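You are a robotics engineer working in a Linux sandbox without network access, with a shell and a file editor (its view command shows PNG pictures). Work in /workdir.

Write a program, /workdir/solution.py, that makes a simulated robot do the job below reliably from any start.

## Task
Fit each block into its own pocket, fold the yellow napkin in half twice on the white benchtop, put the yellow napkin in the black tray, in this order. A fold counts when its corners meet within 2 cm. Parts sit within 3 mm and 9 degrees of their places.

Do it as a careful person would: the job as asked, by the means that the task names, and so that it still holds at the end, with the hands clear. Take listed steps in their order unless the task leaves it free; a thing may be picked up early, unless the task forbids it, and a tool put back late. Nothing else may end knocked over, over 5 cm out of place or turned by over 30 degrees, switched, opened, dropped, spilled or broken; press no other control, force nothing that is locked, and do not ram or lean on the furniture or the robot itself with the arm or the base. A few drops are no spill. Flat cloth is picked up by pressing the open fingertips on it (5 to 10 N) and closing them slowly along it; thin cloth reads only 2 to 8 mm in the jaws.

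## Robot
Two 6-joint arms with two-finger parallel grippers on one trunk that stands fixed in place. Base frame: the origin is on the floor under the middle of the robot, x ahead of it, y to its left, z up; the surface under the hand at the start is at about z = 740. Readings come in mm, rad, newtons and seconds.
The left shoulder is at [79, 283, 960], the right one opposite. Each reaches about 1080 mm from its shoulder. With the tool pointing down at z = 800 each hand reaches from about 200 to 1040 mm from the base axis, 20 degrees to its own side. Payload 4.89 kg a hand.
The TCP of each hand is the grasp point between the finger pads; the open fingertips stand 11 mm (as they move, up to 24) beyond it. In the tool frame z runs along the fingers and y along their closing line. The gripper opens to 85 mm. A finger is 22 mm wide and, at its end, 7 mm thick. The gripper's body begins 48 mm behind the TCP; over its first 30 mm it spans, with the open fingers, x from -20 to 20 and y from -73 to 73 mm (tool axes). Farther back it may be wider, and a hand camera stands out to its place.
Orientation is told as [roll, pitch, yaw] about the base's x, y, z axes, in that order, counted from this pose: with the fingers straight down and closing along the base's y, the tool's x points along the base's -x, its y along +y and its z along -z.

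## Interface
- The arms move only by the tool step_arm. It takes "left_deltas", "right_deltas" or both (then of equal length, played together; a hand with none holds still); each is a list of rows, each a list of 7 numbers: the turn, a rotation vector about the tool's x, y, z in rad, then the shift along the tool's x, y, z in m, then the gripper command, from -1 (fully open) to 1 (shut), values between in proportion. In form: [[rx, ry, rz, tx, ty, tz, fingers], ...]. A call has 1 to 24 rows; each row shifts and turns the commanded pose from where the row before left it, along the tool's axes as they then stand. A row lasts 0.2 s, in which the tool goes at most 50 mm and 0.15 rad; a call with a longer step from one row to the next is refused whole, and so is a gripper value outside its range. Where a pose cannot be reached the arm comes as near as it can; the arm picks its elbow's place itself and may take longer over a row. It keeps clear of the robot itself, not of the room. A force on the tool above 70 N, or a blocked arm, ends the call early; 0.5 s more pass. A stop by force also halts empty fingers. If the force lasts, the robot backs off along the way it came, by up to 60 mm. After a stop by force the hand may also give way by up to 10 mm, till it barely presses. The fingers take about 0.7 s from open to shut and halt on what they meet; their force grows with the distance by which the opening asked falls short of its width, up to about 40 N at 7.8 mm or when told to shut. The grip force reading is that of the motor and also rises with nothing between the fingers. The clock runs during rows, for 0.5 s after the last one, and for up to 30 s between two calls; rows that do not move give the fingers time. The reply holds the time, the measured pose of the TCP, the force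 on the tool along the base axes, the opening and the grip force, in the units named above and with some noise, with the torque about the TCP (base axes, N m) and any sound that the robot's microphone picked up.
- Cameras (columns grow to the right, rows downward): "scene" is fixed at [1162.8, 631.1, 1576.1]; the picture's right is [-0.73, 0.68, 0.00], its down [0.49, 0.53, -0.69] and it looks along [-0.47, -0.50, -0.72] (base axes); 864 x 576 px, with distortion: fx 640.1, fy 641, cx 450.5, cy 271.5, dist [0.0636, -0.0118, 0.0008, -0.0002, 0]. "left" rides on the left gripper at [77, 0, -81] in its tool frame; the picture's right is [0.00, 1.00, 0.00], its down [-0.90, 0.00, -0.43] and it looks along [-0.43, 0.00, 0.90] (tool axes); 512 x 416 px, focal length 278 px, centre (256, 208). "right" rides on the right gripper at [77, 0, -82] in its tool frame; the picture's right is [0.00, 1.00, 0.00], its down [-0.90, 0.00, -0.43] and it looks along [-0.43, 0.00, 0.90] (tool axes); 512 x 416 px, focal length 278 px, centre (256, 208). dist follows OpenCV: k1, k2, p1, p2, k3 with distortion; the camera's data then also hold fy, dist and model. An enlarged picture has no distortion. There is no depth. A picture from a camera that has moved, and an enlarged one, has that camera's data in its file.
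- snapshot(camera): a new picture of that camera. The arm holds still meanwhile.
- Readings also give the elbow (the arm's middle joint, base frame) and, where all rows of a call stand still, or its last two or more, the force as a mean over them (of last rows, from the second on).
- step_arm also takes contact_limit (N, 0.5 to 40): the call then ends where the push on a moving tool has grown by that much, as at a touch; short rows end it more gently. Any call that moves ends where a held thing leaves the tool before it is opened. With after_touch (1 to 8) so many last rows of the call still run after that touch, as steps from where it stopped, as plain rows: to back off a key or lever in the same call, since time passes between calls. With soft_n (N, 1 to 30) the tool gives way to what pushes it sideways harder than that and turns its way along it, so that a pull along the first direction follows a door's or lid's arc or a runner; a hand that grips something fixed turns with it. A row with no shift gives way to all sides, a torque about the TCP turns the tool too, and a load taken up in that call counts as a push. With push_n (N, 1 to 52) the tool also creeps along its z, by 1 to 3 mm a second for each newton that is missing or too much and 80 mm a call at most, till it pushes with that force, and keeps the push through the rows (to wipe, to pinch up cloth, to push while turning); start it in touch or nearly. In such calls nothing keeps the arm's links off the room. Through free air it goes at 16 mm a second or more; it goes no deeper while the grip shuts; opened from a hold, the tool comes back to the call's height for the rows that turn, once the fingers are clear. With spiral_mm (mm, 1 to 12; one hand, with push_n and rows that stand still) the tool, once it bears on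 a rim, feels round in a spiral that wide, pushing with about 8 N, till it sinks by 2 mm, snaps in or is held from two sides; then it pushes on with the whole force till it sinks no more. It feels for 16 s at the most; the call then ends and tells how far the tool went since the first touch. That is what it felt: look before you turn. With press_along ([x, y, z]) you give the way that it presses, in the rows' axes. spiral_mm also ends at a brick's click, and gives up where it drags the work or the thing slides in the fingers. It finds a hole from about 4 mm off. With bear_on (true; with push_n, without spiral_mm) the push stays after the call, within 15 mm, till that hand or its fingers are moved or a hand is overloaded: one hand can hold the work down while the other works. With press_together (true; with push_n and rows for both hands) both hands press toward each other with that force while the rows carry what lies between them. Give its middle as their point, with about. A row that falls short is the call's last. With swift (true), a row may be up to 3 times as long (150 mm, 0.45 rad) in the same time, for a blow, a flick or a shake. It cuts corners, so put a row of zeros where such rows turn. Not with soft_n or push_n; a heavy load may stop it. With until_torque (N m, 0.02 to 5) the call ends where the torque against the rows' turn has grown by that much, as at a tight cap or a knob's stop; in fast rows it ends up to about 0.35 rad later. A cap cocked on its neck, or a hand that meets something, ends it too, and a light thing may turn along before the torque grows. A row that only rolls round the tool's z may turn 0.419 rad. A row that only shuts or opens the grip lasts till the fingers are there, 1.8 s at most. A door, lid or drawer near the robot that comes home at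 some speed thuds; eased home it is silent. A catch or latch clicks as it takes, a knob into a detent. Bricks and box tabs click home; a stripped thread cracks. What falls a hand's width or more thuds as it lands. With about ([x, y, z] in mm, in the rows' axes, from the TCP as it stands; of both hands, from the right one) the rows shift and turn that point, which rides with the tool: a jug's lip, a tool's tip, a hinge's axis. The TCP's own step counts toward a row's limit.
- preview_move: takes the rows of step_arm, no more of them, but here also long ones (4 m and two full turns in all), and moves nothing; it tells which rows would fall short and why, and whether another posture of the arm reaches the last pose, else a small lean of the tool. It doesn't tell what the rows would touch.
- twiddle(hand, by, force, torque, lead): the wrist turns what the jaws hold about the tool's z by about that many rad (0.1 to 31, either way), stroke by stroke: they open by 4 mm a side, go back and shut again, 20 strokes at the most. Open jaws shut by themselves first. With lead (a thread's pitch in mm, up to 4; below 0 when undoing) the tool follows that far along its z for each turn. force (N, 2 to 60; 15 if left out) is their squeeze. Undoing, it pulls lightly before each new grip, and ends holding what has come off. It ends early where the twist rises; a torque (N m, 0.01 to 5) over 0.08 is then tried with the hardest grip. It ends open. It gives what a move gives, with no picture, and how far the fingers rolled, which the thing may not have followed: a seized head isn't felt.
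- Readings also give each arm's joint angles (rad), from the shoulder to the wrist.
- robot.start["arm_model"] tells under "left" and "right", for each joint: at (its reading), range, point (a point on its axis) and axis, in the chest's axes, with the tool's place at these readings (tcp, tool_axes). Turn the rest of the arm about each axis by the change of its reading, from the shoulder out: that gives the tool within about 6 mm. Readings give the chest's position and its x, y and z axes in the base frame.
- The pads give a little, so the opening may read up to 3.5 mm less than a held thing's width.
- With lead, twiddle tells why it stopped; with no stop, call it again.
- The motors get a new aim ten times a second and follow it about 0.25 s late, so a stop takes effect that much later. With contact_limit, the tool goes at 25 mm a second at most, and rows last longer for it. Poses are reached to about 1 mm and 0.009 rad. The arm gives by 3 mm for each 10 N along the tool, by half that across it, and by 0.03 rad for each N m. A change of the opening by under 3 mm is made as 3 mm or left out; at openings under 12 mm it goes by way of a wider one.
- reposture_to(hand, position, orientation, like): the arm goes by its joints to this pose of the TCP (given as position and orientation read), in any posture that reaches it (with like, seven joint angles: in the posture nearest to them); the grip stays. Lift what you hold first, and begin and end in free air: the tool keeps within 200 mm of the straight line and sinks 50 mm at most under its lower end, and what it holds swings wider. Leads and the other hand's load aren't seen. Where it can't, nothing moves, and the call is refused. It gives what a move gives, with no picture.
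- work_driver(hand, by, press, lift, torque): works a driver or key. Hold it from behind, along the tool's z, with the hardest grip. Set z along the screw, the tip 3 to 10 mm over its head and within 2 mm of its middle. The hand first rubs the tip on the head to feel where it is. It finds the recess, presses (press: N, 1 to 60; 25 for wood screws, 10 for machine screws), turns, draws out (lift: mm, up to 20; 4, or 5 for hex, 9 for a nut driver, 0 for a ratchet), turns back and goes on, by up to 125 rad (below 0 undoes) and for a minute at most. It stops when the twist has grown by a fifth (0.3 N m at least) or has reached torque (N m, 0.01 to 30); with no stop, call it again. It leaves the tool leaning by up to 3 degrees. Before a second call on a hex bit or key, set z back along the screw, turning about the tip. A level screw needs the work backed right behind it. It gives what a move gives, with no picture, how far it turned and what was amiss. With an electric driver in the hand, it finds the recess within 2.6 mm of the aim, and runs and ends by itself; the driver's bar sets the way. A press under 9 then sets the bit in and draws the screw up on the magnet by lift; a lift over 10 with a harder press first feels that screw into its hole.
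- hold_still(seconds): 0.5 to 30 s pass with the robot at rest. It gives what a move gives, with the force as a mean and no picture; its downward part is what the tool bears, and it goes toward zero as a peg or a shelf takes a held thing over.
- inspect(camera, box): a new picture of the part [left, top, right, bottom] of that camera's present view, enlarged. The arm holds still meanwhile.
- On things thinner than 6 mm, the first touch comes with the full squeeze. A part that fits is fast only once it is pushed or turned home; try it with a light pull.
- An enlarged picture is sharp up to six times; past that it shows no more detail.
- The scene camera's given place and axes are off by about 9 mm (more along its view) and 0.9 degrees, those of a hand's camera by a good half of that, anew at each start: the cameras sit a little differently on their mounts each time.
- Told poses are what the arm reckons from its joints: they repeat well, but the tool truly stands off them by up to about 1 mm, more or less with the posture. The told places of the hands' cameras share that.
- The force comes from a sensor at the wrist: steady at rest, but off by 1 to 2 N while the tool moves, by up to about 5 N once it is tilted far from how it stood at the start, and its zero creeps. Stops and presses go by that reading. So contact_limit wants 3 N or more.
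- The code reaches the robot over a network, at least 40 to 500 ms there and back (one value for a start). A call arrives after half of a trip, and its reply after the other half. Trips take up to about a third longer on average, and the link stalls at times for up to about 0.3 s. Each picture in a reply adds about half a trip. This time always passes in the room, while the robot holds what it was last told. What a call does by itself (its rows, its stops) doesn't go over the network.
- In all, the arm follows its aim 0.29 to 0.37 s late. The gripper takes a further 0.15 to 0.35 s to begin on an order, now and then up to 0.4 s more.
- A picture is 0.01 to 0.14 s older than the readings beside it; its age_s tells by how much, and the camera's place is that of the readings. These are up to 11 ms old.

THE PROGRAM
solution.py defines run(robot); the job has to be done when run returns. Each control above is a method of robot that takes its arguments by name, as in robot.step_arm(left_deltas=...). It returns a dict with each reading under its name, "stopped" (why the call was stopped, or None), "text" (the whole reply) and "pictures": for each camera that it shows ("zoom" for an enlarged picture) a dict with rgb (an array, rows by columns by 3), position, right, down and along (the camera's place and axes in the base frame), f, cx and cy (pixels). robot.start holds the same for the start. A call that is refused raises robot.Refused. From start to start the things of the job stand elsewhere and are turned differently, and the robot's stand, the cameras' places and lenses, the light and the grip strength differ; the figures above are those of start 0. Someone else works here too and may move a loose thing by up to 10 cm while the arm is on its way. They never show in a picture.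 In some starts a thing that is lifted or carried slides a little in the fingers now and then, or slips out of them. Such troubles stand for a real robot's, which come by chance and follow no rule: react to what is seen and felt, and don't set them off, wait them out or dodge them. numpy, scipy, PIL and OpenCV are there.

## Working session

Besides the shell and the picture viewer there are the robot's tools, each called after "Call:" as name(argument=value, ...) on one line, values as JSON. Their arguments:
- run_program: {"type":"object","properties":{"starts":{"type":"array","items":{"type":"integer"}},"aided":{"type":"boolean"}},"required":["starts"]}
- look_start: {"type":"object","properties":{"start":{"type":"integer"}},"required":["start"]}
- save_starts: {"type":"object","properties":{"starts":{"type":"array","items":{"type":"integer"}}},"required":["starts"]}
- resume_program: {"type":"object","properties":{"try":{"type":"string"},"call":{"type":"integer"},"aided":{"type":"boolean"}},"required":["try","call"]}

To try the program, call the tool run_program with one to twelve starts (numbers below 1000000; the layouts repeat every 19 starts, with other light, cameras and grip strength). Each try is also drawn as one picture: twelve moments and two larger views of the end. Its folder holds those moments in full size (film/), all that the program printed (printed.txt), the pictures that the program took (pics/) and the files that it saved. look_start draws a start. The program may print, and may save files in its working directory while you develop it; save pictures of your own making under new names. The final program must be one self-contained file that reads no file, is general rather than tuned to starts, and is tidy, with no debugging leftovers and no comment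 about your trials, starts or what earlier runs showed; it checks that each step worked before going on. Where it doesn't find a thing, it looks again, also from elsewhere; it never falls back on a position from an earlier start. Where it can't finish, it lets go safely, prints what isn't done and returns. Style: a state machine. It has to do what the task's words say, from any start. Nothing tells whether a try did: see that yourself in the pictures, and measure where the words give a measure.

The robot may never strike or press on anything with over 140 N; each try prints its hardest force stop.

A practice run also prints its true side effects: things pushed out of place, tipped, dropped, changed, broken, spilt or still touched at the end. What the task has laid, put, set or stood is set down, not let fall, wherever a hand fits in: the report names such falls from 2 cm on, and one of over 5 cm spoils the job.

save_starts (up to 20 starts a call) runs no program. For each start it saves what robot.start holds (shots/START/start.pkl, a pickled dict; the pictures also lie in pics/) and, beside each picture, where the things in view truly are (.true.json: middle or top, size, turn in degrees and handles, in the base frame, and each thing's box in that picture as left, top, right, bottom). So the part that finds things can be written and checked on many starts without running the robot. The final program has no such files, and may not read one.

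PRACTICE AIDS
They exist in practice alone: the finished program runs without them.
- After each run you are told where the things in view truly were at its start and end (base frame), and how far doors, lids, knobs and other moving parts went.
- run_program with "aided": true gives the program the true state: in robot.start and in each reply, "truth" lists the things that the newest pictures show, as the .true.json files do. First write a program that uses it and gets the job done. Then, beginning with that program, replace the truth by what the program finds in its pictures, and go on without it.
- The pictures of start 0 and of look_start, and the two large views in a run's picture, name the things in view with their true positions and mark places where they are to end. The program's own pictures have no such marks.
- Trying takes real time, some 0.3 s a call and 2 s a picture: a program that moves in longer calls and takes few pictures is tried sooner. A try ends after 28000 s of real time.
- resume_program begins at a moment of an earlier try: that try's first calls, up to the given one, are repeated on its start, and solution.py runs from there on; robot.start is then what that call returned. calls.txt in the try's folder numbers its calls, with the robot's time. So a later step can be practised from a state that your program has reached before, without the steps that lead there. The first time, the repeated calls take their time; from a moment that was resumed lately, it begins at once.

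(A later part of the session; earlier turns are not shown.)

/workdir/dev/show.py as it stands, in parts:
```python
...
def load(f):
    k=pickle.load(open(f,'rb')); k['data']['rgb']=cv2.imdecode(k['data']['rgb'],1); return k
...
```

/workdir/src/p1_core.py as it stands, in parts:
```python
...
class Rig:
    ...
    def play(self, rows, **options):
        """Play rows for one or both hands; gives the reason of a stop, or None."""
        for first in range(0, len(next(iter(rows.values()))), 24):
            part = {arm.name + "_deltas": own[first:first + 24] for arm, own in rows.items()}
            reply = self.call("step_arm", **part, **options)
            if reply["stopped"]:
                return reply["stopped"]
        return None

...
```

Call:
run_program(starts=[0,2,4,7,8,9,10,12,16,14], aided=true)

```text
start 0: the program ran to its end; ended at 137 s after 58 calls; force stops 0; side effects: kit tray was pushed out of place; picture: runs/006_start0/film.png
truly, at the start (base frame, mm): block board middle [870.0, 206.0, 750.0], turned -166.0 degrees; square block middle [629.0, 130.0, 761.0], turned -89.0 degrees; round block middle [719.0, 278.0, 761.0], turned -158.0 degrees; hexagonal block middle [887.0, 413.0, 761.0], turned 33.0 degrees; triangular block middle [674.0, 456.0, 761.0], turned -155.0 degrees; oblong block middle [701.0, 374.0, 761.0], turned 34.0 degrees; half-round block middle [745.0, 428.0, 761.0], turned -150.0 degrees; pentagonal block middle [680.0, 546.0, 761.0], turned 10.0 degrees; oval block middle [622.0, 239.0, 761.0], turned -18.0 degrees; trapezoid block middle [799.0, 361.0, 761.0], turned -156.0 degrees; yellow napkin middle [798.0, -49.0, 760.0], its own corners [[791.0, 41.0, 741.0], [737.0, -65.0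, 741.0], [842.0, -188.0, 741.0], [879.0, 5.0, 741.0]], 28% lying open; white benchtop top [925.0, 0.0, 740.0], turned -90.0 degrees; kit tray top [770.0, -335.0, 744.0], turned -90.0 degrees
truly, at the end (base frame, mm): block board middle [870.0, 206.0, 750.0], turned -166.0 degrees; square block middle [629.0, 130.0, 761.0], turned -89.0 degrees; round block middle [719.0, 278.0, 761.0], turned -158.0 degrees; hexagonal block middle [887.0, 413.0, 761.0], turned 33.0 degrees; triangular block middle [674.0, 456.0, 761.0], turned -155.0 degrees; oblong block middle [701.0, 374.0, 761.0], turned 34.0 degrees; half-round block middle [745.0, 428.0, 761.0], turned -150.0 degrees; pentagonal block middle [680.0, 546.0, 761.0], turned 10.0 degrees; oval block middle [622.0, 239.0, 761.0], turned -18.0 degrees; trapezoid block middle [799.0, 361.0, 761.0], turned -156.0 degrees; yellow napkin middle [741.0, -22.0, 746.0], its own corners [[906.0, 99.0, 746.0], [880.0, -143.0, 741.0], [607.0, -146.0, 752.0], [592.0, 94.0, 755.0]], 72% lying open; white benchtop top [925.0, 0.0, 740.0], turned -90.0 degrees; kit tray top [639.0, -283.0, 745.0], turned -46.0 degrees

start 2: the program ran to its end; ended at 204 s after 87 calls; force stops 0; side effects: none; picture: runs/006_start2/film.png
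truly, at the start (base frame, mm): block board middle [846.0, 208.0, 750.0], turned -165.0 degrees; square block middle [832.0, 399.0, 761.0], turned -2.0 degrees; round block middle [560.0, 447.0, 761.0], turned -152.0 degrees; hexagonal block middle [549.0, 139.0, 761.0], turned 85.0 degrees; triangular block middle [677.0, 345.0, 761.0], turned 4.0 degrees; oblong block middle [626.0, 516.0, 761.0], turned -125.0 degrees; half-round block middle [588.0, 379.0, 761.0], turned -125.0 degrees; pentagonal block middle [608.0, 211.0, 761.0], turned 103.0 degrees; oval block middle [513.0, 362.0, 761.0], turned 78.0 degrees; trapezoid block middle [698.0, 189.0, 761.0], turned -170.0 degrees; yellow napkin middle [688.0, -66.0, 768.0], its own corners [[660.0, 22.0, 741.0], [641.0, -83.0, 741.0], [758.0, -187.0, 741.0], [752.0, 15.0, 741.0]], 28% lying open; white benchtop top [825.0, 0.0, 740.0], turned -90.0 degrees; kit tray top [670.0, -335.0, 744.0], turned -90.0 degrees; black tray middle [670.0, -335.0, 755.0], turned -90.0 degrees
truly, at the end (base frame, mm): block board middle [846.0, 208.0, 750.0], turned -165.0 degrees; square block middle [832.0, 399.0, 761.0], turned -2.0 degrees; round block middle [560.0, 447.0, 761.0], turned -152.0 degrees; hexagonal block middle [549.0, 139.0, 761.0], turned 85.0 degrees; triangular block middle [677.0, 345.0, 761.0], turned 4.0 degrees; oblong block middle [626.0, 516.0, 761.0], turned -125.0 degrees; half-round block middle [588.0, 379.0, 761.0], turned -125.0 degrees; pentagonal block middle [608.0, 211.0, 761.0], turned 103.0 degrees; oval block middle [513.0, 362.0, 761.0], turned 78.0 degrees; trapezoid block middle [698.0, 189.0, 761.0], turned -170.0 degrees; yellow napkin middle [642.0, -24.0, 744.0], its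 own corners [[527.0, 18.0, 741.0], [479.0, -179.0, 755.0], [740.0, -168.0, 742.0], [806.0, 89.0, 741.0]], 77% lying open; white benchtop top [825.0, 0.0, 740.0], turned -90.0 degrees; kit tray top [670.0, -336.0, 744.0], turned -90.0 degrees

start 4: the program ran to its end; ended at 99 s after 44 calls; force stops 0; side effects: none; picture: runs/006_start4/film.png
truly, at the start (base frame, mm): block board middle [885.0, 152.0, 750.0], turned -3.0 degrees; square block middle [447.0, 497.0, 761.0], turned -104.0 degrees; round block middle [523.0, 419.0, 761.0], turned 0.0 degrees; hexagonal block middle [591.0, 267.0, 761.0], turned -29.0 degrees; triangular block middle [584.0, 531.0, 761.0], turned -5.0 degrees; oblong block middle [477.0, 290.0, 761.0], turned 12.0 degrees; half-round block middle [711.0, 532.0, 761.0], turned 24.0 degrees; pentagonal block middle [600.0, 349.0, 761.0], turned 58.0 degrees; oval block middle [708.0, 187.0, 761.0], turned 150.0 degrees; trapezoid block middle [558.0, 119.0, 761.0], turned 28.0 degrees; yellow napkin middle [646.0, -67.0, 763.0], its own corners [[631.0, 17.0, 741.0], [584.0, -82.0, 741.0], [711.0, -192.0, 741.0], [712.0, -4.0, 741.0]], 30% lying open; white benchtop top [775.0, 0.0, 740.0], turned -90.0 degrees; kit tray top [620.0, -335.0, 744.0], turned -90.0 degrees; black tray middle [620.0, -335.0, 755.0], turned -90.0 degrees
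truly, at the end (base frame, mm): block board middle [885.0, 152.0, 750.0], turned -3.0 degrees; square block middle [447.0, 497.0, 761.0], turned -104.0 degrees; round block middle [523.0, 419.0, 761.0], turned 0.0 degrees; hexagonal block middle [591.0, 267.0, 761.0], turned -29.0 degrees; triangular block middle [584.0, 531.0, 761.0], turned -5.0 degrees; oblong block middle [477.0, 290.0, 761.0], turned 12.0 degrees; half-round block middle [711.0, 532.0, 761.0], turned 24.0 degrees; pentagonal block middle [600.0, 349.0, 761.0], turned 58.0 degrees; oval block middle [708.0, 187.0, 761.0], turned 150.0 degrees; trapezoid block middle [558.0, 119.0, 761.0], turned 28.0 degrees; yellow napkin middle [596.0, -53.0, 745.0], its own corners [[768.0, 100.0, 741.0], [696.0, -157.0, 741.0], [465.0, -207.0, 741.0], [483.0, 81.0, 742.0]], 72% lying open; white benchtop top [775.0, 0.0, 740.0], turned -90.0 degrees; kit tray top [620.0, -336.0, 744.0], turned -90.0 degrees; black tray middle [620.0, -336.0, 755.0], turned -90.0 degrees

start 7: the program ran to its end; ended at 110 s after 54 calls; force stops 0; side effects: none; picture: runs/006_start7/film.png
truly, at the start (base frame, mm): block board middle [807.0, 142.0, 750.0], turned 11.0 degrees; square block middle [705.0, 505.0, 761.0], turned -92.0 degrees; round block middle [740.0, 284.0, 761.0], turned -125.0 degrees; hexagonal block middle [590.0, 395.0, 761.0], turned -86.0 degrees; triangular block middle [658.0, 424.0, 761.0], turned -137.0 degrees; oblong block middle [661.0, 339.0, 761.0], turned 58.0 degrees; half-round block middle [672.0, 145.0, 761.0], turned -122.0 degrees; pentagonal block middle [579.0, 226.0, 761.0], turned 58.0 degrees; oval block middle [641.0, 510.0, 761.0], turned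 -21.0 degrees; trapezoid block middle [862.0, 371.0, 761.0], turned 106.0 degrees; yellow napkin middle [761.0, -118.0, 763.0], its own corners [[722.0, -28.0, 741.0], [724.0, -135.0, 740.0], [879.0, -197.0, 741.0], [762.0, -29.0, 741.0]], 27% lying open; white benchtop top [825.0, -50.0, 740.0], turned -90.0 degrees; kit tray top [670.0, -385.0, 744.0], turned -90.0 degrees; black tray middle [670.0, -385.0, 755.0], turned -90.0 degrees
truly, at the end (base frame, mm): block board middle [807.0, 142.0, 750.0], turned 11.0 degrees; square block middle [705.0, 505.0, 761.0], turned -92.0 degrees; round block middle [740.0, 284.0, 761.0], turned -125.0 degrees; hexagonal block middle [590.0, 395.0, 761.0], turned -86.0 degrees; triangular block middle [658.0, 424.0, 761.0], turned -137.0 degrees; oblong block middle [661.0, 339.0, 761.0], turned 58.0 degrees; half-round block middle [672.0, 145.0, 761.0], turned -122.0 degrees; pentagonal block middle [579.0, 226.0, 761.0], turned 58.0 degrees; oval block middle [641.0, 510.0, 761.0], turned -21.0 degrees; trapezoid block middle [862.0, 371.0, 761.0], turned 106.0 degrees; yellow napkin middle [629.0, -126.0, 745.0], its own corners [[804.0, 19.0, 741.0], [771.0, -233.0, 741.0], [526.0, -265.0, 756.0], [525.0, 25.0, 743.0]], 69% lying open; white benchtop top [825.0, -50.0, 740.0], turned -90.0 degrees; kit tray top [670.0, -385.0, 744.0], turned -90.0 degrees; black tray middle [670.0, -385.0, 755.0], turned -90.0 degrees

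start 8: the program ran to its end; ended at 169 s after 78 calls; force stops 0; side effects: kit tray was pushed out of place; picture: runs/006_start8/film.png
truly, at the start (base frame, mm): block board middle [607.0, 133.0, 750.0], turned -93.0 degrees; square block middle [393.0, 206.0, 761.0], turned -105.0 degrees; round block middle [374.0, 33.0, 761.0], turned 29.0 degrees; hexagonal block middle [463.0, 261.0, 761.0], turned 90.0 degrees; triangular block middle [399.0, 97.0, 761.0], turned -51.0 degrees; oblong block middle [467.0, 102.0, 761.0], turned 22.0 degrees; half-round block middle [504.0, -14.0, 761.0], turned -50.0 degrees; pentagonal block middle [306.0, 191.0, 761.0], turned -150.0 degrees; oval block middle [499.0, 345.0, 761.0], turned 52.0 degrees; trapezoid block middle [554.0, 402.0, 761.0], turned 91.0 degrees; yellow napkin middle [544.0, -230.0, 761.0], its own corners [[520.0, -143.0, 740.0], [470.0, -244.0, 741.0], [606.0, -360.0, 741.0], [575.0, -145.0, 741.0]], 28% lying open; white benchtop top [625.0, -150.0, 740.0], turned -90.0 degrees; kit tray top [470.0, -485.0, 744.0], turned -90.0 degrees; black tray middle [470.0, -485.0, 755.0], turned -90.0 degrees
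truly, at the end (base frame, mm): round block middle [374.0, 33.0, 761.0], turned 29.0 degrees; half-round block middle [504.0, -14.0, 761.0], turned -50.0 degrees; yellow napkin middle [607.0, -223.0, 742.0], its own corners [[451.0, -54.0, 756.0], [449.0, -375.0, 763.0], [765.0, -396.0, 741.0], [777.0, -64.0, 741.0]], 96% lying open; white benchtop top [625.0, -150.0, 740.0], turned -90.0 degrees; kit tray top [323.0, -450.0, 744.0], turned -90.0 degrees; black tray middle [323.0, -450.0, 755.0], turned -90.0 degrees

start 9: the program ran to its end; ended at 235 s after 100 calls; force stops 2, the hardest at 91 N; side effects: kit tray was pushed out of place; picture: runs/006_start9/film.png
truly, at the start (base frame, mm): block board middle [846.0, 225.0, 750.0], turned -21.0 degrees; square block middle [539.0, 433.0, 761.0], turned -114.0 degrees; round block middle [610.0, 184.0, 761.0], turned 160.0 degrees; hexagonal block middle [622.0, 402.0, 761.0], turned -14.0 degrees; triangular block middle [693.0, 355.0, 761.0], turned 116.0 degrees; oblong block middle [694.0, 273.0, 761.0], turned -49.0 degrees; half-round block middle [514.0, 122.0, 761.0], turned 32.0 degrees; pentagonal block middle [682.0, 520.0, 761.0], turned 101.0 degrees; oval block middle [550.0, 299.0, 761.0], turned 32.0 degrees; trapezoid block middle [519.0, 526.0, 761.0], turned 99.0 degrees; yellow napkin middle [705.0, -23.0, 762.0], its own corners [[711.0, 70.0, 741.0], [635.0, -2.0, 741.0], [736.0, -167.0, 741.0], [796.0, 21.0, 741.0]], 34% lying open; white benchtop top [775.0, 0.0, 740.0], turned -90.0 degrees; kit tray top [620.0, -335.0, 744.0], turned -90.0 degrees; black tray middle [620.0, -335.0, 755.0], turned -90.0 degrees
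truly, at the end (base frame, mm): block board middle [846.0, 225.0, 750.0], turned -21.0 degrees; square block middle [539.0, 433.0, 761.0], turned -114.0 degrees; round block middle [610.0, 184.0, 761.0], turned 160.0 degrees; hexagonal block middle [622.0, 402.0, 761.0], turned -14.0 degrees; triangular block middle [693.0, 355.0, 761.0], turned 116.0 degrees; oblong block middle [694.0, 273.0, 761.0], turned -49.0 degrees; half-round block middle [486.0, 146.0, 750.0], turned 40.0 degrees; pentagonal block middle [682.0, 520.0, 761.0], turned 101.0 degrees; oval block middle [550.0, 299.0, 761.0], turned 32.0 degrees; trapezoid block middle [519.0, 526.0, 761.0], turned 99.0 degrees; yellow napkin middle [594.0, -37.0, 751.0], its own corners [[458.0, 47.0, 764.0], [486.0, -194.0, 780.0], [766.0, -163.0, 745.0], [677.0, 106.0, 741.0]], 68% lying open; white benchtop top [775.0, 0.0, 740.0], turned -90.0 degrees; kit tray top [656.0, -181.0, 744.0], turned -36.0 degrees; black tray middle [656.0, -181.0, 755.0], turned -36.0 degrees

start 10: the program ran to its end; ended at 89 s after 42 calls; force stops 0; side effects: none; picture: runs/006_start10/film.png
truly, at the start (base frame, mm): block board middle [824.0, 242.0, 750.0], turned -87.0 degrees; square block middle [664.0, 375.0, 761.0], turned 156.0 degrees; round block middle [492.0, 573.0, 761.0], turned 29.0 degrees; hexagonal block middle [487.0, 333.0, 761.0], turned -152.0 degrees; triangular block middle [780.0, 567.0, 761.0], turned 123.0 degrees; oblong block middle [718.0, 408.0, 761.0], turned 75.0 degrees; half-round block middle [718.0, 486.0, 761.0], turned 162.0 degrees; pentagonal block middle [532.0, 443.0, 761.0], turned -132.0 degrees; oval block middle [697.0, 247.0, 761.0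], turned -2.0 degrees; trapezoid block middle [593.0, 290.0, 761.0], turned -54.0 degrees; yellow napkin middle [607.0, 38.0, 762.0], its own corners [[601.0, 125.0, 741.0], [536.0, 51.0, 741.0], [648.0, -113.0, 741.0], [683.0, 112.0, 741.0]], 29% lying open; white benchtop top [775.0, 50.0, 740.0], turned -90.0 degrees; kit tray top [620.0, -285.0, 744.0], turned -90.0 degrees; black tray middle [620.0, -285.0, 755.0], turned -90.0 degrees
truly, at the end (base frame, mm): block board middle [824.0, 242.0, 750.0], turned -87.0 degrees; square block middle [664.0, 375.0, 761.0], turned 156.0 degrees; round block middle [492.0, 573.0, 761.0], turned 29.0 degrees; hexagonal block middle [487.0, 333.0, 761.0], turned -152.0 degrees; triangular block middle [780.0, 567.0, 761.0], turned 123.0 degrees; oblong block middle [718.0, 408.0, 761.0], turned 75.0 degrees; half-round block middle [718.0, 486.0, 761.0], turned 162.0 degrees; pentagonal block middle [532.0, 443.0, 761.0], turned -132.0 degrees; oval block middle [697.0, 247.0, 761.0], turned -2.0 degrees; trapezoid block middle [593.0, 290.0, 761.0], turned -54.0 degrees; yellow napkin middle [584.0, -7.0, 745.0], its own corners [[760.0, 143.0, 741.0], [687.0, -114.0, 741.0], [467.0, -146.0, 756.0], [430.0, 135.0, 754.0]], 73% lying open; white benchtop top [775.0, 50.0, 740.0], turned -90.0 degrees; kit tray top [620.0, -285.0, 744.0], turned -90.0 degrees

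start 12: the program ran to its end; ended at 159 s after 65 calls; force stops 0; side effects: none; picture: runs/006_start12/film.png
truly, at the start (base frame, mm): block board middle [888.0, 245.0, 750.0], turned 24.0 degrees; square block middle [697.0, 105.0, 761.0], turned 159.0 degrees; round block middle [660.0, 400.0, 761.0], turned -69.0 degrees; hexagonal block middle [582.0, 96.0, 761.0], turned 85.0 degrees; triangular block middle [609.0, 281.0, 761.0], turned -61.0 degrees; oblong block middle [511.0, -36.0, 761.0], turned -2.0 degrees; half-round block middle [740.0, 335.0, 761.0], turned -41.0 degrees; pentagonal block middle [714.0, 241.0, 761.0], turned 60.0 degrees; oval block middle [588.0, 156.0, 761.0], turned 150.0 degrees; trapezoid block middle [587.0, 365.0, 761.0], turned -20.0 degrees; yellow napkin middle [716.0, -201.0, 760.0], its own corners [[712.0, -94.0, 741.0], [650.0, -169.0, 741.0], [702.0, -326.0, 743.0], [767.0, -130.0, 741.0]], 28% lying open; white benchtop top [825.0, -150.0, 740.0], turned -90.0 degrees; kit tray top [670.0, -485.0, 744.0], turned -90.0 degrees; black tray middle [670.0, -485.0, 755.0], turned -90.0 degrees
truly, at the end (base frame, mm): block board middle [888.0, 245.0, 750.0], turned 24.0 degrees; triangular block middle [609.0, 281.0, 761.0], turned -61.0 degrees; oblong block middle [511.0, -36.0, 761.0], turned -2.0 degrees; yellow napkin middle [719.0, -107.0, 742.0], its own corners [[883.0, 54.0, 750.0], [871.0, -273.0, 741.0], [594.0, -263.0, 766.0], [601.0, 57.0, 742.0]], 86% lying open; white benchtop top [825.0, -150.0, 740.0], turned -90.0 degrees; kit tray top [670.0, -485.0, 744.0], turned -90.0 degrees; black tray middle [670.0, -485.0, 755.0], turned -90.0 degrees

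start 16: the program ran to its end; ended at 142 s after 60 calls; force stops 0; side effects: none; picture: runs/006_start16/film.png
truly, at the start (base frame, mm): block board middle [984.0, 212.0, 750.0], turned -167.0 degrees; square block middle [639.0, 424.0, 761.0], turned 31.0 degrees; round block middle [780.0, 490.0, 761.0], turned -23.0 degrees; hexagonal block middle [709.0, 484.0, 761.0], turned -105.0 degrees; triangular block middle [677.0, 184.0, 761.0], turned 51.0 degrees; oblong block middle [797.0, 103.0, 761.0], turned -97.0 degrees; half-round block middle [652.0, 88.0, 761.0], turned 31.0 degrees; pentagonal block middle [782.0, 328.0, 761.0], turned 129.0 degrees; oval block middle [671.0, 347.0, 761.0], turned 4.0 degrees; trapezoid block middle [696.0, 249.0, 761.0], turned -75.0 degrees; yellow napkin middle [874.0, -107.0, 759.0], its own corners [[879.0, -15.0, 741.0], [828.0, -71.0, 741.0], [921.0, -231.0, 741.0], [940.0, -30.0, 741.0]], 30% lying open; white benchtop top [925.0, -50.0, 740.0], turned -90.0 degrees; kit tray top [770.0, -385.0, 744.0], turned -90.0 degrees; black tray middle [770.0, -385.0, 755.0], turned -90.0 degrees
truly, at the end (base frame, mm): block board middle [984.0, 212.0, 750.0], turned -167.0 degrees; square block middle [639.0, 424.0, 761.0], turned 31.0 degrees; round block middle [780.0, 490.0, 761.0], turned -23.0 degrees; hexagonal block middle [709.0, 484.0, 761.0], turned -105.0 degrees; triangular block middle [677.0, 184.0, 761.0], turned 51.0 degrees; oblong block middle [797.0, 103.0, 761.0], turned -97.0 degrees; half-round block middle [651.0, 89.0, 761.0], turned 22.0 degrees; pentagonal block middle [782.0, 328.0, 761.0], turned 129.0 degrees; oval block middle [671.0, 347.0, 761.0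], turned 4.0 degrees; trapezoid block middle [696.0, 249.0, 761.0], turned -75.0 degrees; yellow napkin middle [730.0, -110.0, 743.0], its own corners [[904.0, 47.0, 744.0], [881.0, -261.0, 746.0], [594.0, -211.0, 762.0], [574.0, 51.0, 752.0]], 89% lying open; white benchtop top [925.0, -50.0, 740.0], turned -90.0 degrees; kit tray top [770.0, -385.0, 744.0], turned -90.0 degrees

start 14: the program crashed; ended at 99 s after 47 calls; force stops 0; side effects: none; picture: runs/006_start14/film.png
truly, at the start (base frame, mm): block board middle [858.0, 168.0, 750.0], turned -88.0 degrees; square block middle [1018.0, 222.0, 761.0], turned -111.0 degrees; round block middle [876.0, -22.0, 761.0], turned -63.0 degrees; hexagonal block middle [824.0, 342.0, 761.0], turned -179.0 degrees; triangular block middle [659.0, 202.0, 761.0], turned -172.0 degrees; oblong block middle [656.0, 345.0, 761.0], turned 115.0 degrees; half-round block middle [795.0, 38.0, 761.0], turned -142.0 degrees; pentagonal block middle [711.0, 292.0, 761.0], turned 144.0 degrees; oval block middle [664.0, 74.0, 761.0], turned -101.0 degrees; trapezoid block middle [720.0, -53.0, 761.0], turned 161.0 degrees; yellow napkin middle [835.0, -177.0, 761.0], its own corners [[791.0, -96.0, 741.0], [775.0, -188.0, 741.0], [946.0, -256.0, 741.0], [842.0, -91.0, 741.0]], 30% lying open; white benchtop top [925.0, -150.0, 740.0], turned -90.0 degrees; kit tray top [770.0, -485.0, 744.0], turned -90.0 degrees; black tray middle [770.0, -485.0, 755.0], turned -90.0 degrees
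truly, at the end (base frame, mm): block board middle [858.0, 168.0, 750.0], turned -88.0 degrees; square block middle [1018.0, 222.0, 761.0], turned -111.0 degrees; round block middle [876.0, -22.0, 761.0], turned -63.0 degrees; hexagonal block middle [824.0, 342.0, 761.0], turned -179.0 degrees; triangular block middle [659.0, 202.0, 761.0], turned -172.0 degrees; oblong block middle [656.0, 345.0, 761.0], turned 115.0 degrees; half-round block middle [795.0, 38.0, 761.0], turned -142.0 degrees; pentagonal block middle [711.0, 292.0, 761.0], turned 144.0 degrees; oval block middle [664.0, 74.0, 761.0], turned -101.0 degrees; trapezoid block middle [720.0, -53.0, 761.0], turned 161.0 degrees; yellow napkin middle [642.0, -198.0, 747.0], its own corners [[652.0, 16.0, 757.0], [764.0, -191.0, 741.0], [598.0, -405.0, 741.0], [742.0, -211.0, 741.0]], 40% lying open; white benchtop top [925.0, -150.0, 740.0], turned -90.0 degrees; kit tray top [746.0, -474.0, 744.0], turned -88.0 degrees
Traceback (most recent call last):
  File "solution.py", line 1466, in run
    cloth=S.look_at_napkin(hint); lognap('look%d'%k); hint=cloth.middle
  File "solution.py", line 1226, in look_at_napkin
    raise Trouble("part of the napkin stays hidden")
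<run_path>.Trouble: part of the napkin stays hidden
```

```bash
cd /workdir; for s in 0 2 4 7 8 9 10 12 16 14; do echo == $s; grep -E "PRE|lane|NAP|SPAN|TROUBLE" runs/006_start$s/log.txt | sed -e 's/NAP \(look.\) \[\[.*\]\] open/\1 open/' | cut -c1-150; done; python3 - <<'E'
import pickle,glob
for s in (0,8,9,14):
    print(s,[(f[-7:-4],t['top'][:2],t['yaw']) for f in sorted(glob.glob(f'/workdir/runs/006_start{s}/k/*.pkl'))[10:] for t in pickle.load(open(f,'rb'))['truth'] if t['name']=='kit tray'])
E
```

```text
== 0
[24 41s/35] PRE board [-0.35, -0.43] tray [0.0, 5.0] 0.0 front -8.0 fix [-2.7, -1.72, -9.2]
[24 41s/35] lane [732.0, -55.0]
[27 46s/42] look0 open 0.28 top 804.0 sides [95.0, 119.0, 162.0, 197.0] {}
[34 78s/129] TROUBLE the left hand ended 1 mm short (stopped in row 2 (right hand): the held thing left the tool; the commanded pose is now the measur
[41 90s/146] look1 open 0.29 top 801.0 sides [106.0, 121.0, 151.0, 180.0] {}
[54 129s/275] SPAN 166.76
[58 136s/282] look2 open 0.72 top 782.0 sides [314.0, 243.0, 273.0, 240.0] {}
== 2
[24 40s/44] PRE board [-0.62, 1.7] tray [0.0, 5.0] 0.0 front -12.0 fix [-0.53, 1.07, 3.03]
[24 40s/45] lane [628.0, -50.0]
[27 45s/49] look0 open 0.28 top 821.0 sides [92.0, 107.0, 157.0, 202.0] {}
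[34 69s/108] TROUBLE the left hand holds no cloth
[41 83s/151] look1 open 0.18 top 806.0 sides [76.0, 87.0, 59.0, 82.0] {}
[54 121s/294] SPAN 184.34
[58 128s/303] look2 open 0.53 top 786.0 sides [108.0, 184.0, 238.0, 96.0] {}
[63 146s/343] TROUBLE the left hand ended 4 mm short (stopped in row 2 (right hand): the held thing left the tool; the commanded pose is now the measu
[70 157s/355] look3 open 0.54 top 788.0 sides [120.0, 185.0, 237.0, 97.0] {}
[81 194s/439] SPAN 218.15
[87 204s/448] look4 open 0.77 top 768.0 sides [288.0, 203.0, 262.0, 265.0] {}
== 4
[24 46s/45] PRE board [-0.38, -0.15] tray [2.0, 1.0] 0.0 front -10.0 fix [-0.51, 0.41, 3.93]
[24 46s/46] lane [600.0, -55.0]
[27 50s/53] look0 open 0.3 top 817.0 sides [84.0, 110.0, 168.0, 188.0] {}
[40 90s/165] SPAN 240.92
[44 98s/174] look1 open 0.72 top 769.0 sides [286.0, 267.0, 236.0, 289.0] {}
== 7
[24 40s/33] PRE board [-0.36, 0.01] tray [8.0, 3.0] 0.0 front -12.0 fix [-4.72, 0.62, 1.78]
[24 40s/34] lane [628.0, -110.0]
[27 44s/39] look0 open 0.27 top 810.0 sides [40.0, 107.0, 167.0, 205.0] {}
[32 59s/73] TROUBLE the left hand holds no cloth
[39 71s/96] look1 open 0.28 top 806.0 sides [47.0, 116.0, 174.0, 228.0] {}
[50 102s/177] SPAN 226.59
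[54 109s/185] look2 open 0.69 top 772.0 sides [279.0, 254.0, 248.0, 290.0] {}
== 8
[38 62s/72] PRE board [0.71, -0.35] tray [0.0, -1.0] 0.0 front -12.0 fix [-1.03, 3.58, -6.35]
[38 62s/72] lane [598.0, -200.0]
[44 69s/81] look0 open 0.28 top 809.0 sides [55.0, 113.0, 179.0, 217.0] {}
[55 110s/211] SPAN 268.86
[63 124s/223] look1 open 0.67 top 774.0 sides [132.0, 301.0, 204.0, 278.0] {}
[74 161s/326] SPAN 261.97
[78 168s/335] look2 open 0.96 top 763.0 sides [326.0, 321.0, 317.0, 332.0] {}
== 9
[24 38s/44] PRE board [1.31, 1.13] tray [-2.0, 1.0] 0.0 front -10.0 fix [-1.18, -0.67, -5.19]
[24 38s/44] lane [600.0, -55.0]
[27 43s/50] look0 open 0.34 top 808.0 sides [98.0, 105.0, 193.0, 197.0] {}
[36 76s/159] TROUBLE the left hand ended 48 mm short (stopped in row 6 (left hand): the force on the tool passed its limit at 89 N (the readings are f
[48 95s/194] look1 open 0.38 top 805.0 sides [208.0, 177.0, 301.0, 238.0] {}
[57 126s/302] TROUBLE the left hand ended 47 mm short (stopped in row 6 (left hand): the force on the tool passed its limit at 91 N (the readings are 
[69 144s/331] look2 open 0.46 top 787.0 sides [215.0, 218.0, 281.0, 52.0] {}
[80 182s/447] SPAN 297.99
[84 190s/455] look3 open 0.59 top 775.0 sides [327.0, 305.0, 334.0, 109.0] {}
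[93 223s/557] TROUBLE the right hand ended 25 mm short (out of reach)
[100 235s/581] look4 open 0.68 top 780.0 sides [228.0, 243.0, 284.0, 283.0] {}
== 10
[24 41s/33] PRE board [0.83, -1.03] tray [6.0, -1.0] 0.0 front -10.0 fix [4.63, 1.12, 2.1]
[24 41s/33] lane [580.0, 0.0]
[27 45s/36] look0 open 0.29 top 813.0 sides [83.0, 98.0, 199.0, 228.0] {}
[38 81s/151] SPAN 239.24
[42 89s/160] look1 open 0.73 top 766.0 sides [330.0, 267.0, 223.0, 283.0] {}
== 12
[24 39s/43] PRE board [0.12, 1.43] tray [-4.0, -9.0] 0.0 front -8.0 fix [1.6, 3.57, 2.27]
[24 39s/43] lane [707.0, -95.0]
[27 44s/49] look0 open 0.28 top 801.0 sides [66.0, 97.0, 165.0, 207.0] {}
[40 89s/183] SPAN 287.91
[48 102s/194] look1 open 0.62 top 779.0 sides [262.0, 161.0, 242.0, 306.0] {}
[61 150s/330] SPAN 277.34
[65 158s/337] look2 open 0.86 top 769.0 sides [282.0, 327.0, 278.0, 321.0] {}
== 16
[24 43s/46] PRE board [-0.61, 0.3] tray [-4.0, -5.0] 0.0 front -12.0 fix [-4.4, -1.76, -6.34]
[24 43s/47] lane [728.0, -100.0]
[27 48s/54] look0 open 0.3 top 799.0 sides [63.0, 76.0, 185.0, 202.0] {}
[38 86s/200] SPAN 279.43
[44 96s/209] look1 open 0.42 top 781.0 sides [161.0, 143.0, 237.0, 260.0] {}
[56 134s/324] SPAN 263.09
[60 141s/335] look2 open 0.89 top 763.0 sides [330.0, 309.0, 292.0, 263.0] {}
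== 14
[24 39s/33] PRE board [-0.88, -1.02] tray [8.0, -1.0] 0.0 front -12.0 fix [-0.19, -2.71, 3.71]
[24 39s/33] lane [728.0, -215.0]
[27 44s/39] look0 open 0.3 top 806.0 sides [51.0, 93.0, 184.0, 195.0] {}
[38 84s/185] SPAN 360.32
0 [('021', [770.0, -335.0], -90.0), ('023', [770.0, -335.0], -90.0), ('026', [770.0, -335.0], -90.0), ('027', [770.0, -335.0], -90.0), ('040', [796.0, -340.0], -73.0), ('041', [796.0, -340.0], -73.0), ('057', [639.0, -283.0], -46.0), ('058', [639.0, -283.0], -46.0)]
8 [('021', [470.0, -485.0], -90.0), ('023', [470.0, -485.0], -90.0), ('025', [470.0, -485.0], -90.0), ('027', [470.0, -485.0], -90.0), ('029', [470.0, -485.0], -90.0), ('031', [470.0, -485.0], -90.0), ('033', [470.0, -485.0], -90.0), ('035', [470.0, -485.0], -90.0), ('037', [470.0, -485.0], -90.0), ('040', [470.0, -485.0], -90.0), ('041', [470.0, -485.0], -90.0), ('043', [470.0, -485.0], -90.0), ('044', [470.0, -485.0], -90.0), ('058', [346.0, -442.0], -96.0), ('060', [346.0, -442.0], -96.0), ('062', [346.0, -442.0], -96.0), ('063', [346.0, -442.0], -96.0), ('077', [323.0, -450.0], -90.0), ('078', [323.0, -450.0], -90.0)]
9 [('021', [620.0, -335.0], -90.0), ('023', [620.0, -335.0], -90.0), ('026', [620.0, -335.0], -90.0), ('027', [620.0, -335.0], -90.0), ('042', [610.0, -334.0], -90.0), ('043', [610.0, -334.0], -90.0), ('045', [610.0, -334.0], -90.0), ('047', [610.0, -334.0], -90.0), ('048', [610.0, -334.0], -90.0), ('063', [594.0, -329.0], -90.0), ('065', [594.0, -329.0], -90.0), ('066', [594.0, -329.0], -90.0), ('068', [594.0, -329.0], -90.0), ('069', [594.0, -329.0], -90.0), ('083', [628.0, -183.0], -24.0), ('084', [628.0, -183.0], -24.0), ('099', [656.0, -181.0], -36.0), ('100', [656.0, -181.0], -36.0)]
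14 [('021', [770.0, -485.0], -90.0), ('023', [770.0, -485.0], -90.0), ('026', [770.0, -485.0], -90.0), ('027', [770.0, -485.0], -90.0), ('041', [746.0, -474.0], -88.0), ('043', [746.0, -474.0], -88.0), ('045', [746.0, -474.0], -88.0), ('047', [746.0, -474.0], -88.0)]
```

View /workdir/runs/006_start0/film.png

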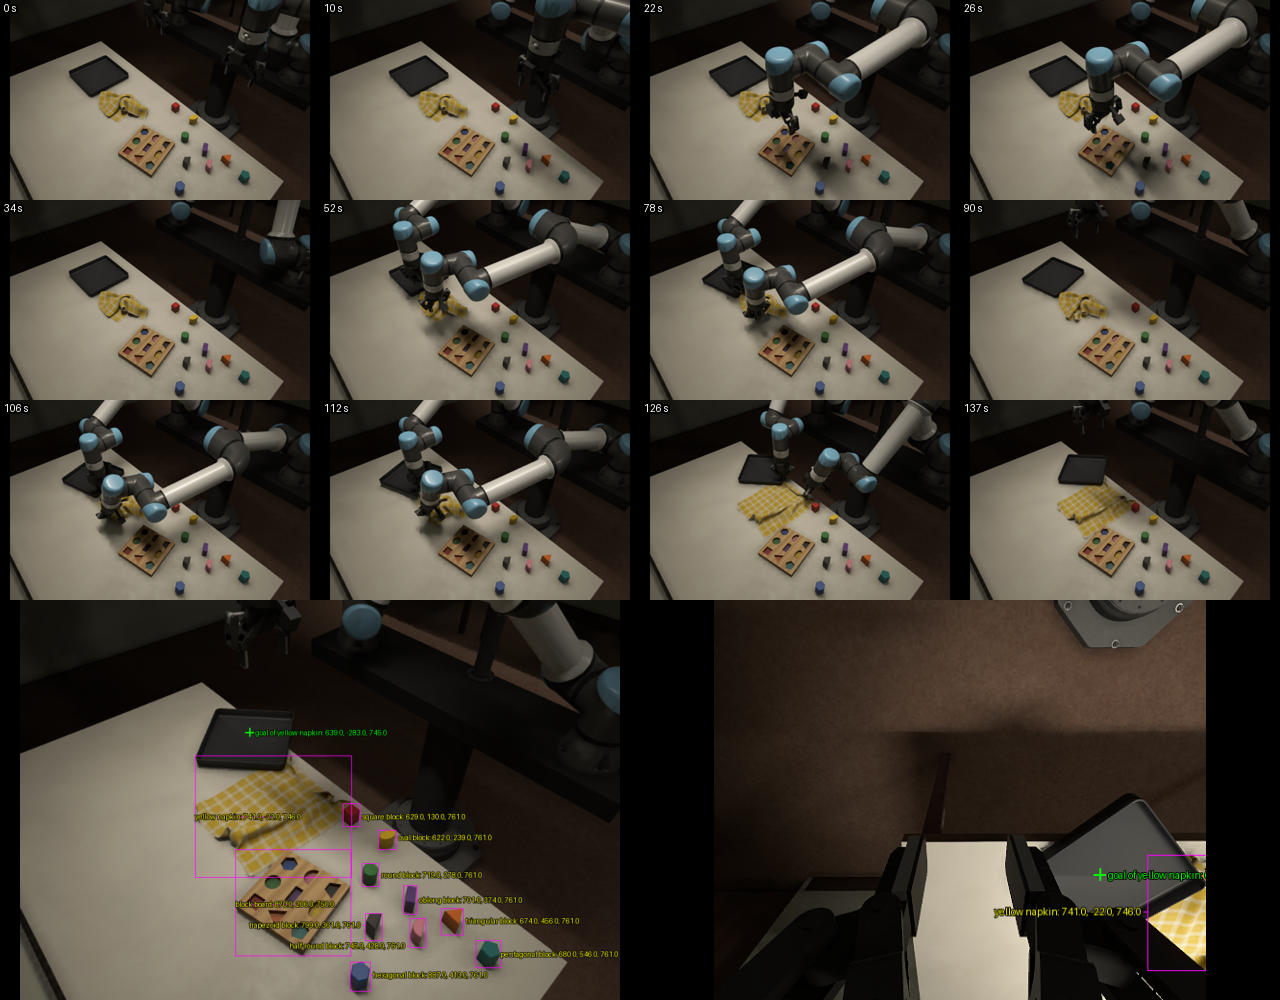

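```bash
cd /workdir; f(){ sed -e 's/step_arm //' -e 's/the commanded pose.*//' -e "s/'press_along.*}/}/" -e 's/stopped in row/STOP/' -e 's/the force on the tool changed by as much as was asked/touch/' | cut -c1-290; }; sed -n '/^\[27 /,/^\[55 /p' runs/006_start0/log.txt | f; echo; sed -n '/^\[44 /,/^\[56 /p' runs/006_start8/log.txt | f;  echo; sed -n '/^\[27 /,/^\[38 /p' runs/006_start9/log.txt | f
```

```text
[27 46s/42]   pic left look
[27 46s/42] NAP look0 [[791, 41, 741], [737, -65, 741], [842, -188, 741], [879, 5, 741]] open 0.28 top 804.0 sides [95.0, 119.0, 162.0, 197.0] {}
[27 46s/42] CLOTH area 0.4 hems [(80.0, (False, False)), (57.5, (True, False)), (52.5, (False, True))]
[27 46s/42] PAIR [840.46, -202.78] [865.46, -14.03]
[28 52s/48]   16  l p[866.4, -8.8, 833.6] a[-1.698, -0.195, 0.007] f[0.4, 0.1, 0.4] w38.4 r p[840.1, -201.5, 831.9] a[0.637, -0.0, 0.002] f[0.1, -0.2, 0.2] w38.4
[29 53s/53]   4  l p[865.3, -10.1, 776.8] a[-1.707, -0.201, 0.0] f[-0.2, 0.3, 0.5] w38.4 r p[841.6, -203.8, 779.7] a[0.646, -0.007, -0.009] f[0.9, -0.9, 6.7] w41.2
[30 55s/60]   6 {'contact_limit': 4} l p[865.5, -9.5, 764.7] a[-1.707, -0.201, 0.0] f[0.4, 0.2, 1.1] w38.4 STOP 6 (left hand): touch; 
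[31 64s/88]   7 {'push_n': 7.0, } l p[866.6, -9.7, 766.1] a[-1.705, -0.202, -0.003] f[-0.4, 1.7, 7.0] w2.0
[32 65s/92]   7 {'contact_limit': 4} r p[841.8, -203.7, 777.8] a[0.646, -0.002, -0.007] f[-1.0, 1.1, 2.7] w41.2 STOP 3 (right hand): touch; 
[33 78s/124]   7 {'push_n': 7.0, } r p[842.0, -203.7, 776.7] a[0.641, -0.004, -0.007] f[-0.0, -0.0, 6.7] w27.6
[34 78s/129]   2  l p[866.7, -9.9, 785.2] a[-1.703, -0.201, -0.005] f[-0.2, -0.1, -0.2] w2.0 r p[842.1, -204.1, 792.7] a[0.644, 0.003, -0.009] f[-0.3, -0.4, -0.3] w27.6 STOP 2 (right hand): the held thing left the tool; 
[34 78s/129] TROUBLE the left hand ended 1 mm short (STOP 2 (right hand): the held thing left the tool; 
[35 79s/132]   1  l p[866.4, -9.9, 800.0] a[-1.703, -0.201, -0.005] f[0.0, 0.1, 0.6] w2.0 r p[842.0, -204.1, 799.6] a[0.644, 0.003, -0.007] f[-0.3, 0.0, -0.5] w27.6
[36 81s/136]   2  l p[866.4, -9.9, 800.1] a[-1.703, -0.201, -0.005] f[-0.1, 0.1, 0.5] w38.0 r p[842.0, -204.0, 799.7] a[0.644, 0.003, -0.007] f[-0.3, -0.1, -0.5] w38.4
[37 83s/138]   5  l p[866.3, -9.4, 910.4] a[-1.703, -0.201, -0.004] f[0.4, 0.1, 0.1] w38.0 r p[842.2, -203.8, 910.0] a[0.644, 0.002, -0.007] f[-0.1, 0.1, -0.3] w38.4
[38 87s/142]   16  r p[379.8, -539.2, 1050.5] a[-0.002, -0.0, 0.0] f[-1.0, -0.4, -0.1] w38.4
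[39 90s/144]   9  l p[744.2, -45.7, 1131.5] a[-1.578, -0.084, 0.178] f[-0.1, 0.1, 0.9] w85.2
[40 90s/145]   pic left look
[41 90s/146]   pic left look
[41 90s/146] NAP look1 [[790, 44, 741], [737, -65, 741], [841, -175, 741], [885, -1, 751]] open 0.29 top 801.0 sides [106.0, 121.0, 151.0, 180.0] {}
[41 90s/146] CLOTH area 0.41 hems [(90.0, (False, False)), (35.0, (False, True))]
[41 90s/146] PAIR [832.46, -199.63] [893.71, -48.38]
[42 96s/151]   15  l p[894.6, -40.4, 834.2] a[-1.555, -0.38, 0.005] f[0.5, 0.4, 0.5] w38.4 r p[832.1, -199.9, 829.8] a[0.389, 0.002, 0.0] f[0.0, -0.1, 0.3] w38.4
[43 97s/154]   4  l p[893.5, -40.8, 778.1] a[-1.562, -0.379, 0.0] f[0.6, 0.0, 1.2] w38.4 r p[832.9, -199.6, 776.8] a[0.389, -0.0, 0.0] f[-0.2, -0.1, 0.5] w38.4
[44 99s/159]   6 {'contact_limit': 4} l p[893.7, -40.9, 766.8] a[-1.553, -0.379, 0.0] f[0.5, -0.2, 2.2] w38.4 STOP 6 (left hand): touch; 
[45 106s/185]   7 {'push_n': 7.0, } l p[893.8, -40.6, 768.2] a[-1.553, -0.384, -0.004] f[-0.7, 0.1, 6.9] w2.8
[46 108s/191]   6 {'contact_limit': 4} r p[832.4, -199.7, 766.5] a[0.389, -0.0, -0.002] f[0.5, -0.1, 1.2] w38.4 STOP 5 (right hand): touch; 
[47 111s/205]   7 {'push_n': 7.0, } r p[833.5, -199.6, 767.9] a[0.386, -0.002, -0.002] f[-0.2, -0.7, 6.7] w3.6
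[48 112s/209]   2  l p[893.6, -40.4, 788.0] a[-1.552, -0.382, -0.006] f[0.5, -0.1, 0.2] w1.6 r p[832.5, -199.7, 783.3] a[0.386, -0.005, 0.005] f[0.1, 0.1, -2.2] w3.6
[49 117s/230]   18  l p[987.4, 31.6, 1120.7] a[-1.454, -0.628, 0.571] f[1.4, -1.3, 2.5] w1.6 r p[988.2, -130.7, 1119.4] a[0.883, -0.517, -0.405] f[1.3, 0.4, -0.7] w3.6
[50 118s/235]   23 {'contact_limit': 3.5} l p[987.1, 44.4, 1121.3] a[-1.436, -0.615, 0.539] f[1.1, -3.7, 2.2] w1.6 r p[988.6, -144.7, 1118.7] a[0.873, -0.503, -0.396] f[1.0, 2.6, -0.2] w3.6 STOP 5 (right hand): touch; 
[51 124s/258]   24  l p[665.0, 38.3, 813.8] a[-1.167, -0.377, 0.002] f[0.7, -0.2, 1.8] w1.6 r p[668.1, -142.7, 811.8] a[0.766, 0.003, -0.005] f[0.3, -0.4, -2.1] w3.6
[52 126s/265]   6  l p[607.3, 38.4, 771.1] a[-1.166, -0.377, 0.0] f[0.6, -1.1, 2.4] w1.6 r p[610.9, -143.2, 769.4] a[0.766, 0.002, -0.005] f[0.7, 0.3, 0.4] w3.6
[53 127s/270]   2  l p[607.3, 38.4, 771.2] a[-1.166, -0.377, 0.0] f[0.5, -0.7, 1.7] w37.6 r p[610.9, -143.0, 769.3] a[0.766, 0.01, -0.014] f[0.3, -0.1, 0.3] w37.6
[54 129s/275]   5  l p[607.3, 37.9, 881.3] a[-1.166, -0.377, 0.0] f[-0.3, -0.5, 0.6] w37.6 r p[611.2, -143.2, 879.4] a[0.766, 0.01, -0.014] f[-0.7, -0.4, -0.2] w37.6
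[54 129s/275] SPAN 166.76
[55 133s/278]   14  r p[381.6, -541.0, 1049.1] a[0.0, 0.002, 0.002] f[-0.7, -0.6, -0.1] w37.6

[44 69s/81]   pic left look
[44 69s/81] NAP look0 [[520, -143, 740], [470, -244, 741], [606, -360, 741], [575, -145, 741]] open 0.28 top 809.0 sides [55.0, 113.0, 179.0, 217.0] {}
[44 69s/81] CLOTH area 0.39 hems [(112.5, (True, False)), (100.0, (False, False)), (85.0, (False, False)), (50.0, (False, False)), (45.0, (False, False))]
[44 69s/81] PAIR [591.16, -360.36] [572.41, -167.86]
[45 76s/88]   20  l p[572.7, -167.5, 831.9] a[-1.476, -0.004, 0.0] f[0.4, -0.7, 0.3] w38.5 r p[590.2, -360.3, 831.2] a[2.472, -0.005, 0.0] f[0.6, -0.1, 0.7] w38.5
[46 78s/95]   4  l p[572.1, -167.5, 775.7] a[-1.477, 0.003, 0.005] f[0.2, 0.1, 0.0] w38.5 r p[591.9, -361.3, 776.1] a[2.464, 0.009, 0.002] f[-0.2, -0.9, 4.7] w43.2
[47 80s/100]   6 {'contact_limit': 4} l p[571.7, -167.7, 765.5] a[-1.473, 0.002, 0.0] f[-0.1, -0.7, 0.4] w38.5 r p[591.7, -360.0, 765.5] a[2.464, -0.0, 0.002] f[0.8, 0.4, 2.7] w38.7 STOP 5 (right hand): touch; 
[48 88s/123]   7 {'push_n': 7.0, } l p[572.2, -168.7, 765.5] a[-1.47, -0.002, 0.0] f[-0.4, -0.3, 6.9] w2.3 r p[591.6, -360.6, 768.2] a[2.47, -0.002, 0.002] f[-0.0, 0.2, 6.4] w16.1
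[49 90s/129]   2  l p[572.4, -168.5, 781.7] a[-1.471, -0.0, -0.003] f[0.2, 0.4, -0.4] w1.6 r p[591.6, -360.3, 785.4] a[2.47, -0.002, -0.01] f[0.3, -0.9, -2.1] w16.1
[50 95s/146]   21  l p[856.7, -103.4, 1120.7] a[-1.628, -0.22, 0.506] f[1.1, 0.5, 0.3] w1.6 r p[869.7, -289.4, 1121.9] a[2.37, 0.035, -0.035] f[0.3, -0.2, -2.0] w16.1
[51 98s/160]   21 {'contact_limit': 3.5} l p[857.4, -55.8, 1120.4] a[-1.611, -0.178, 0.434] f[1.5, -1.6, 0.0] w1.6 r p[869.2, -339.0, 1122.9] a[2.372, 0.035, -0.04] f[0.2, 1.6, -2.0] w16.1 STOP 13 (right hand): touch; 
[52 104s/193]   24  l p[533.0, -64.0, 813.0] a[-1.573, 0.009, -0.002] f[0.3, -1.0, 0.5] w1.6 r p[528.5, -337.2, 815.6] a[2.368, 0.003, 0.007] f[0.7, 0.0, -1.6] w16.1
[53 106s/201]   6  l p[476.2, -63.9, 771.1] a[-1.573, 0.007, 0.0] f[0.7, -1.0, 1.9] w1.6 r p[471.2, -337.4, 773.5] a[2.368, 0.003, 0.007] f[0.2, 0.7, -1.3] w16.1
[54 108s/207]   2  l p[475.4, -63.1, 770.4] a[-1.573, 0.007, 0.0] f[0.2, -0.6, 1.1] w37.7 r p[470.8, -337.8, 773.9] a[2.37, 0.003, 0.016] f[0.7, -0.1, 0.3] w38.0
[55 110s/211]   5  l p[475.9, -63.4, 879.7] a[-1.573, 0.007, 0.0] f[0.2, -0.5, -0.2] w37.7 r p[470.6, -337.2, 884.0] a[2.368, 0.005, 0.016] f[0.5, 0.1, 0.6] w38.0
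[55 110s/211] SPAN 268.86
[56 115s/214]   20  r p[380.4, -540.2, 1049.9] a[0.002, -0.004, 0.002] f[0.0, -0.0, 0.3] w38.0

[27 43s/50]   pic left look
[27 43s/50] NAP look0 [[711, 70, 741], [635, -2, 741], [736, -167, 741], [796, 21, 741]] open 0.34 top 808.0 sides [98.0, 105.0, 193.0, 197.0] {}
[27 43s/50] CLOTH area 0.47 hems [(125.0, (False, True)), (102.5, (True, False)), (100.0, (False, False)), (95.0, (False, False)), (57.5, (True, True)), (52.5, (False, False))]
[27 43s/50] PAIR [674.2, 74.68] [719.2, -171.57]
[28 48s/54]   15  l p[675.3, 74.2, 831.7] a[-1.396, -0.0, 0.0] f[0.0, -0.7, -0.1] w38.2 r p[718.5, -171.1, 832.3] a[1.747, -0.0, 0.002] f[0.4, 0.2, 0.5] w37.8
[29 50s/57]   4  l p[674.5, 74.9, 775.1] a[-1.388, 0.002, 0.0] f[-0.1, -0.1, 0.6] w38.2 r p[719.4, -172.0, 774.6] a[1.756, -0.0, 0.0] f[0.4, 0.4, 0.2] w37.8
[30 51s/62]   6 {'contact_limit': 4} l p[674.2, 74.3, 765.4] a[-1.388, 0.002, 0.002] f[-0.6, 0.2, 1.2] w38.2 r p[719.8, -172.0, 764.8] a[1.756, -0.0, 0.0] f[0.3, 0.2, 0.6] w37.8 STOP 5 (left hand): touch; 
[31 59s/90]   7 {'push_n': 7.0, } l p[674.2, 74.2, 766.7] a[-1.385, -0.005, 0.003] f[-0.3, -0.8, 6.9] w3.1 r p[720.0, -172.1, 765.9] a[1.756, 0.002, -0.009] f[-0.4, 0.1, 7.0] w4.7
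[32 60s/95]   2  l p[673.9, 74.4, 783.6] a[-1.385, -0.004, 0.003] f[-0.4, -0.1, -0.9] w3.1 r p[719.5, -172.3, 782.6] a[1.756, -0.0, -0.006] f[0.1, 0.2, -0.2] w2.0
[33 65s/111]   19  l p[863.6, 67.5, 1123.0] a[-1.583, -0.075, 0.284] f[-0.6, 0.5, -0.4] w3.1 r p[867.9, -175.7, 1123.3] a[1.566, -0.019, -0.141] f[0.6, 0.2, 0.2] w2.0
[34 69s/121]   14 {'contact_limit': 3.5} l p[865.4, 135.7, 1123.1] a[-1.58, -0.037, 0.206] f[-0.3, -2.0, 0.2] w3.1 r p[867.4, -245.6, 1123.0] a[1.578, -0.01, -0.105] f[0.8, 1.8, 0.6] w2.0
[35 74s/143]   24  l p[534.1, 128.6, 813.9] a[-1.567, -0.0, -0.002] f[0.0, -0.8, 0.0] w3.1 r p[534.8, -240.1, 813.1] a[1.564, 0.004, 0.004] f[0.1, 0.3, 0.3] w2.0
[36 76s/159]   6  l p[500.5, 127.6, 811.4] a[-1.56, -0.014, 0.059] f[1.7, -0.1, 3.8] w3.1 r p[497.9, -240.1, 793.8] a[1.566, 0.009, -0.009] f[0.4, -0.3, 3.7] w2.0 stops so far: 1, the hardest at 89 N STOP 6 (left hand): the force on the tool passed its limit at 89 N (the readings are from 
[36 76s/159] TROUBLE the left hand ended 48 mm short (STOP 6 (left hand): the force on the tool passed its limit at 89 N (the readings are from after the stop); 
[37 77s/166]   1  l p[504.3, 127.9, 810.3] a[-1.56, -0.016, 0.074] f[5.0, 2.3, 26.2] w3.1 r p[497.2, -239.8, 799.2] a[1.567, 0.007, -0.016] f[-0.1, 0.0, -0.5] w2.0 stops so far: 1, the hardest at 89 N
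[38 79s/177]   2  l p[504.2, 127.8, 810.7] a[-1.56, -0.016, 0.075] f[0.1, -0.4, 0.1] w37.8 r p[497.4, -239.8, 799.2] a[1.567, 0.007, -0.014] f[-0.2, -0.1, -0.6] w37.8 stops so far: 1, the hardest at 89 N
```

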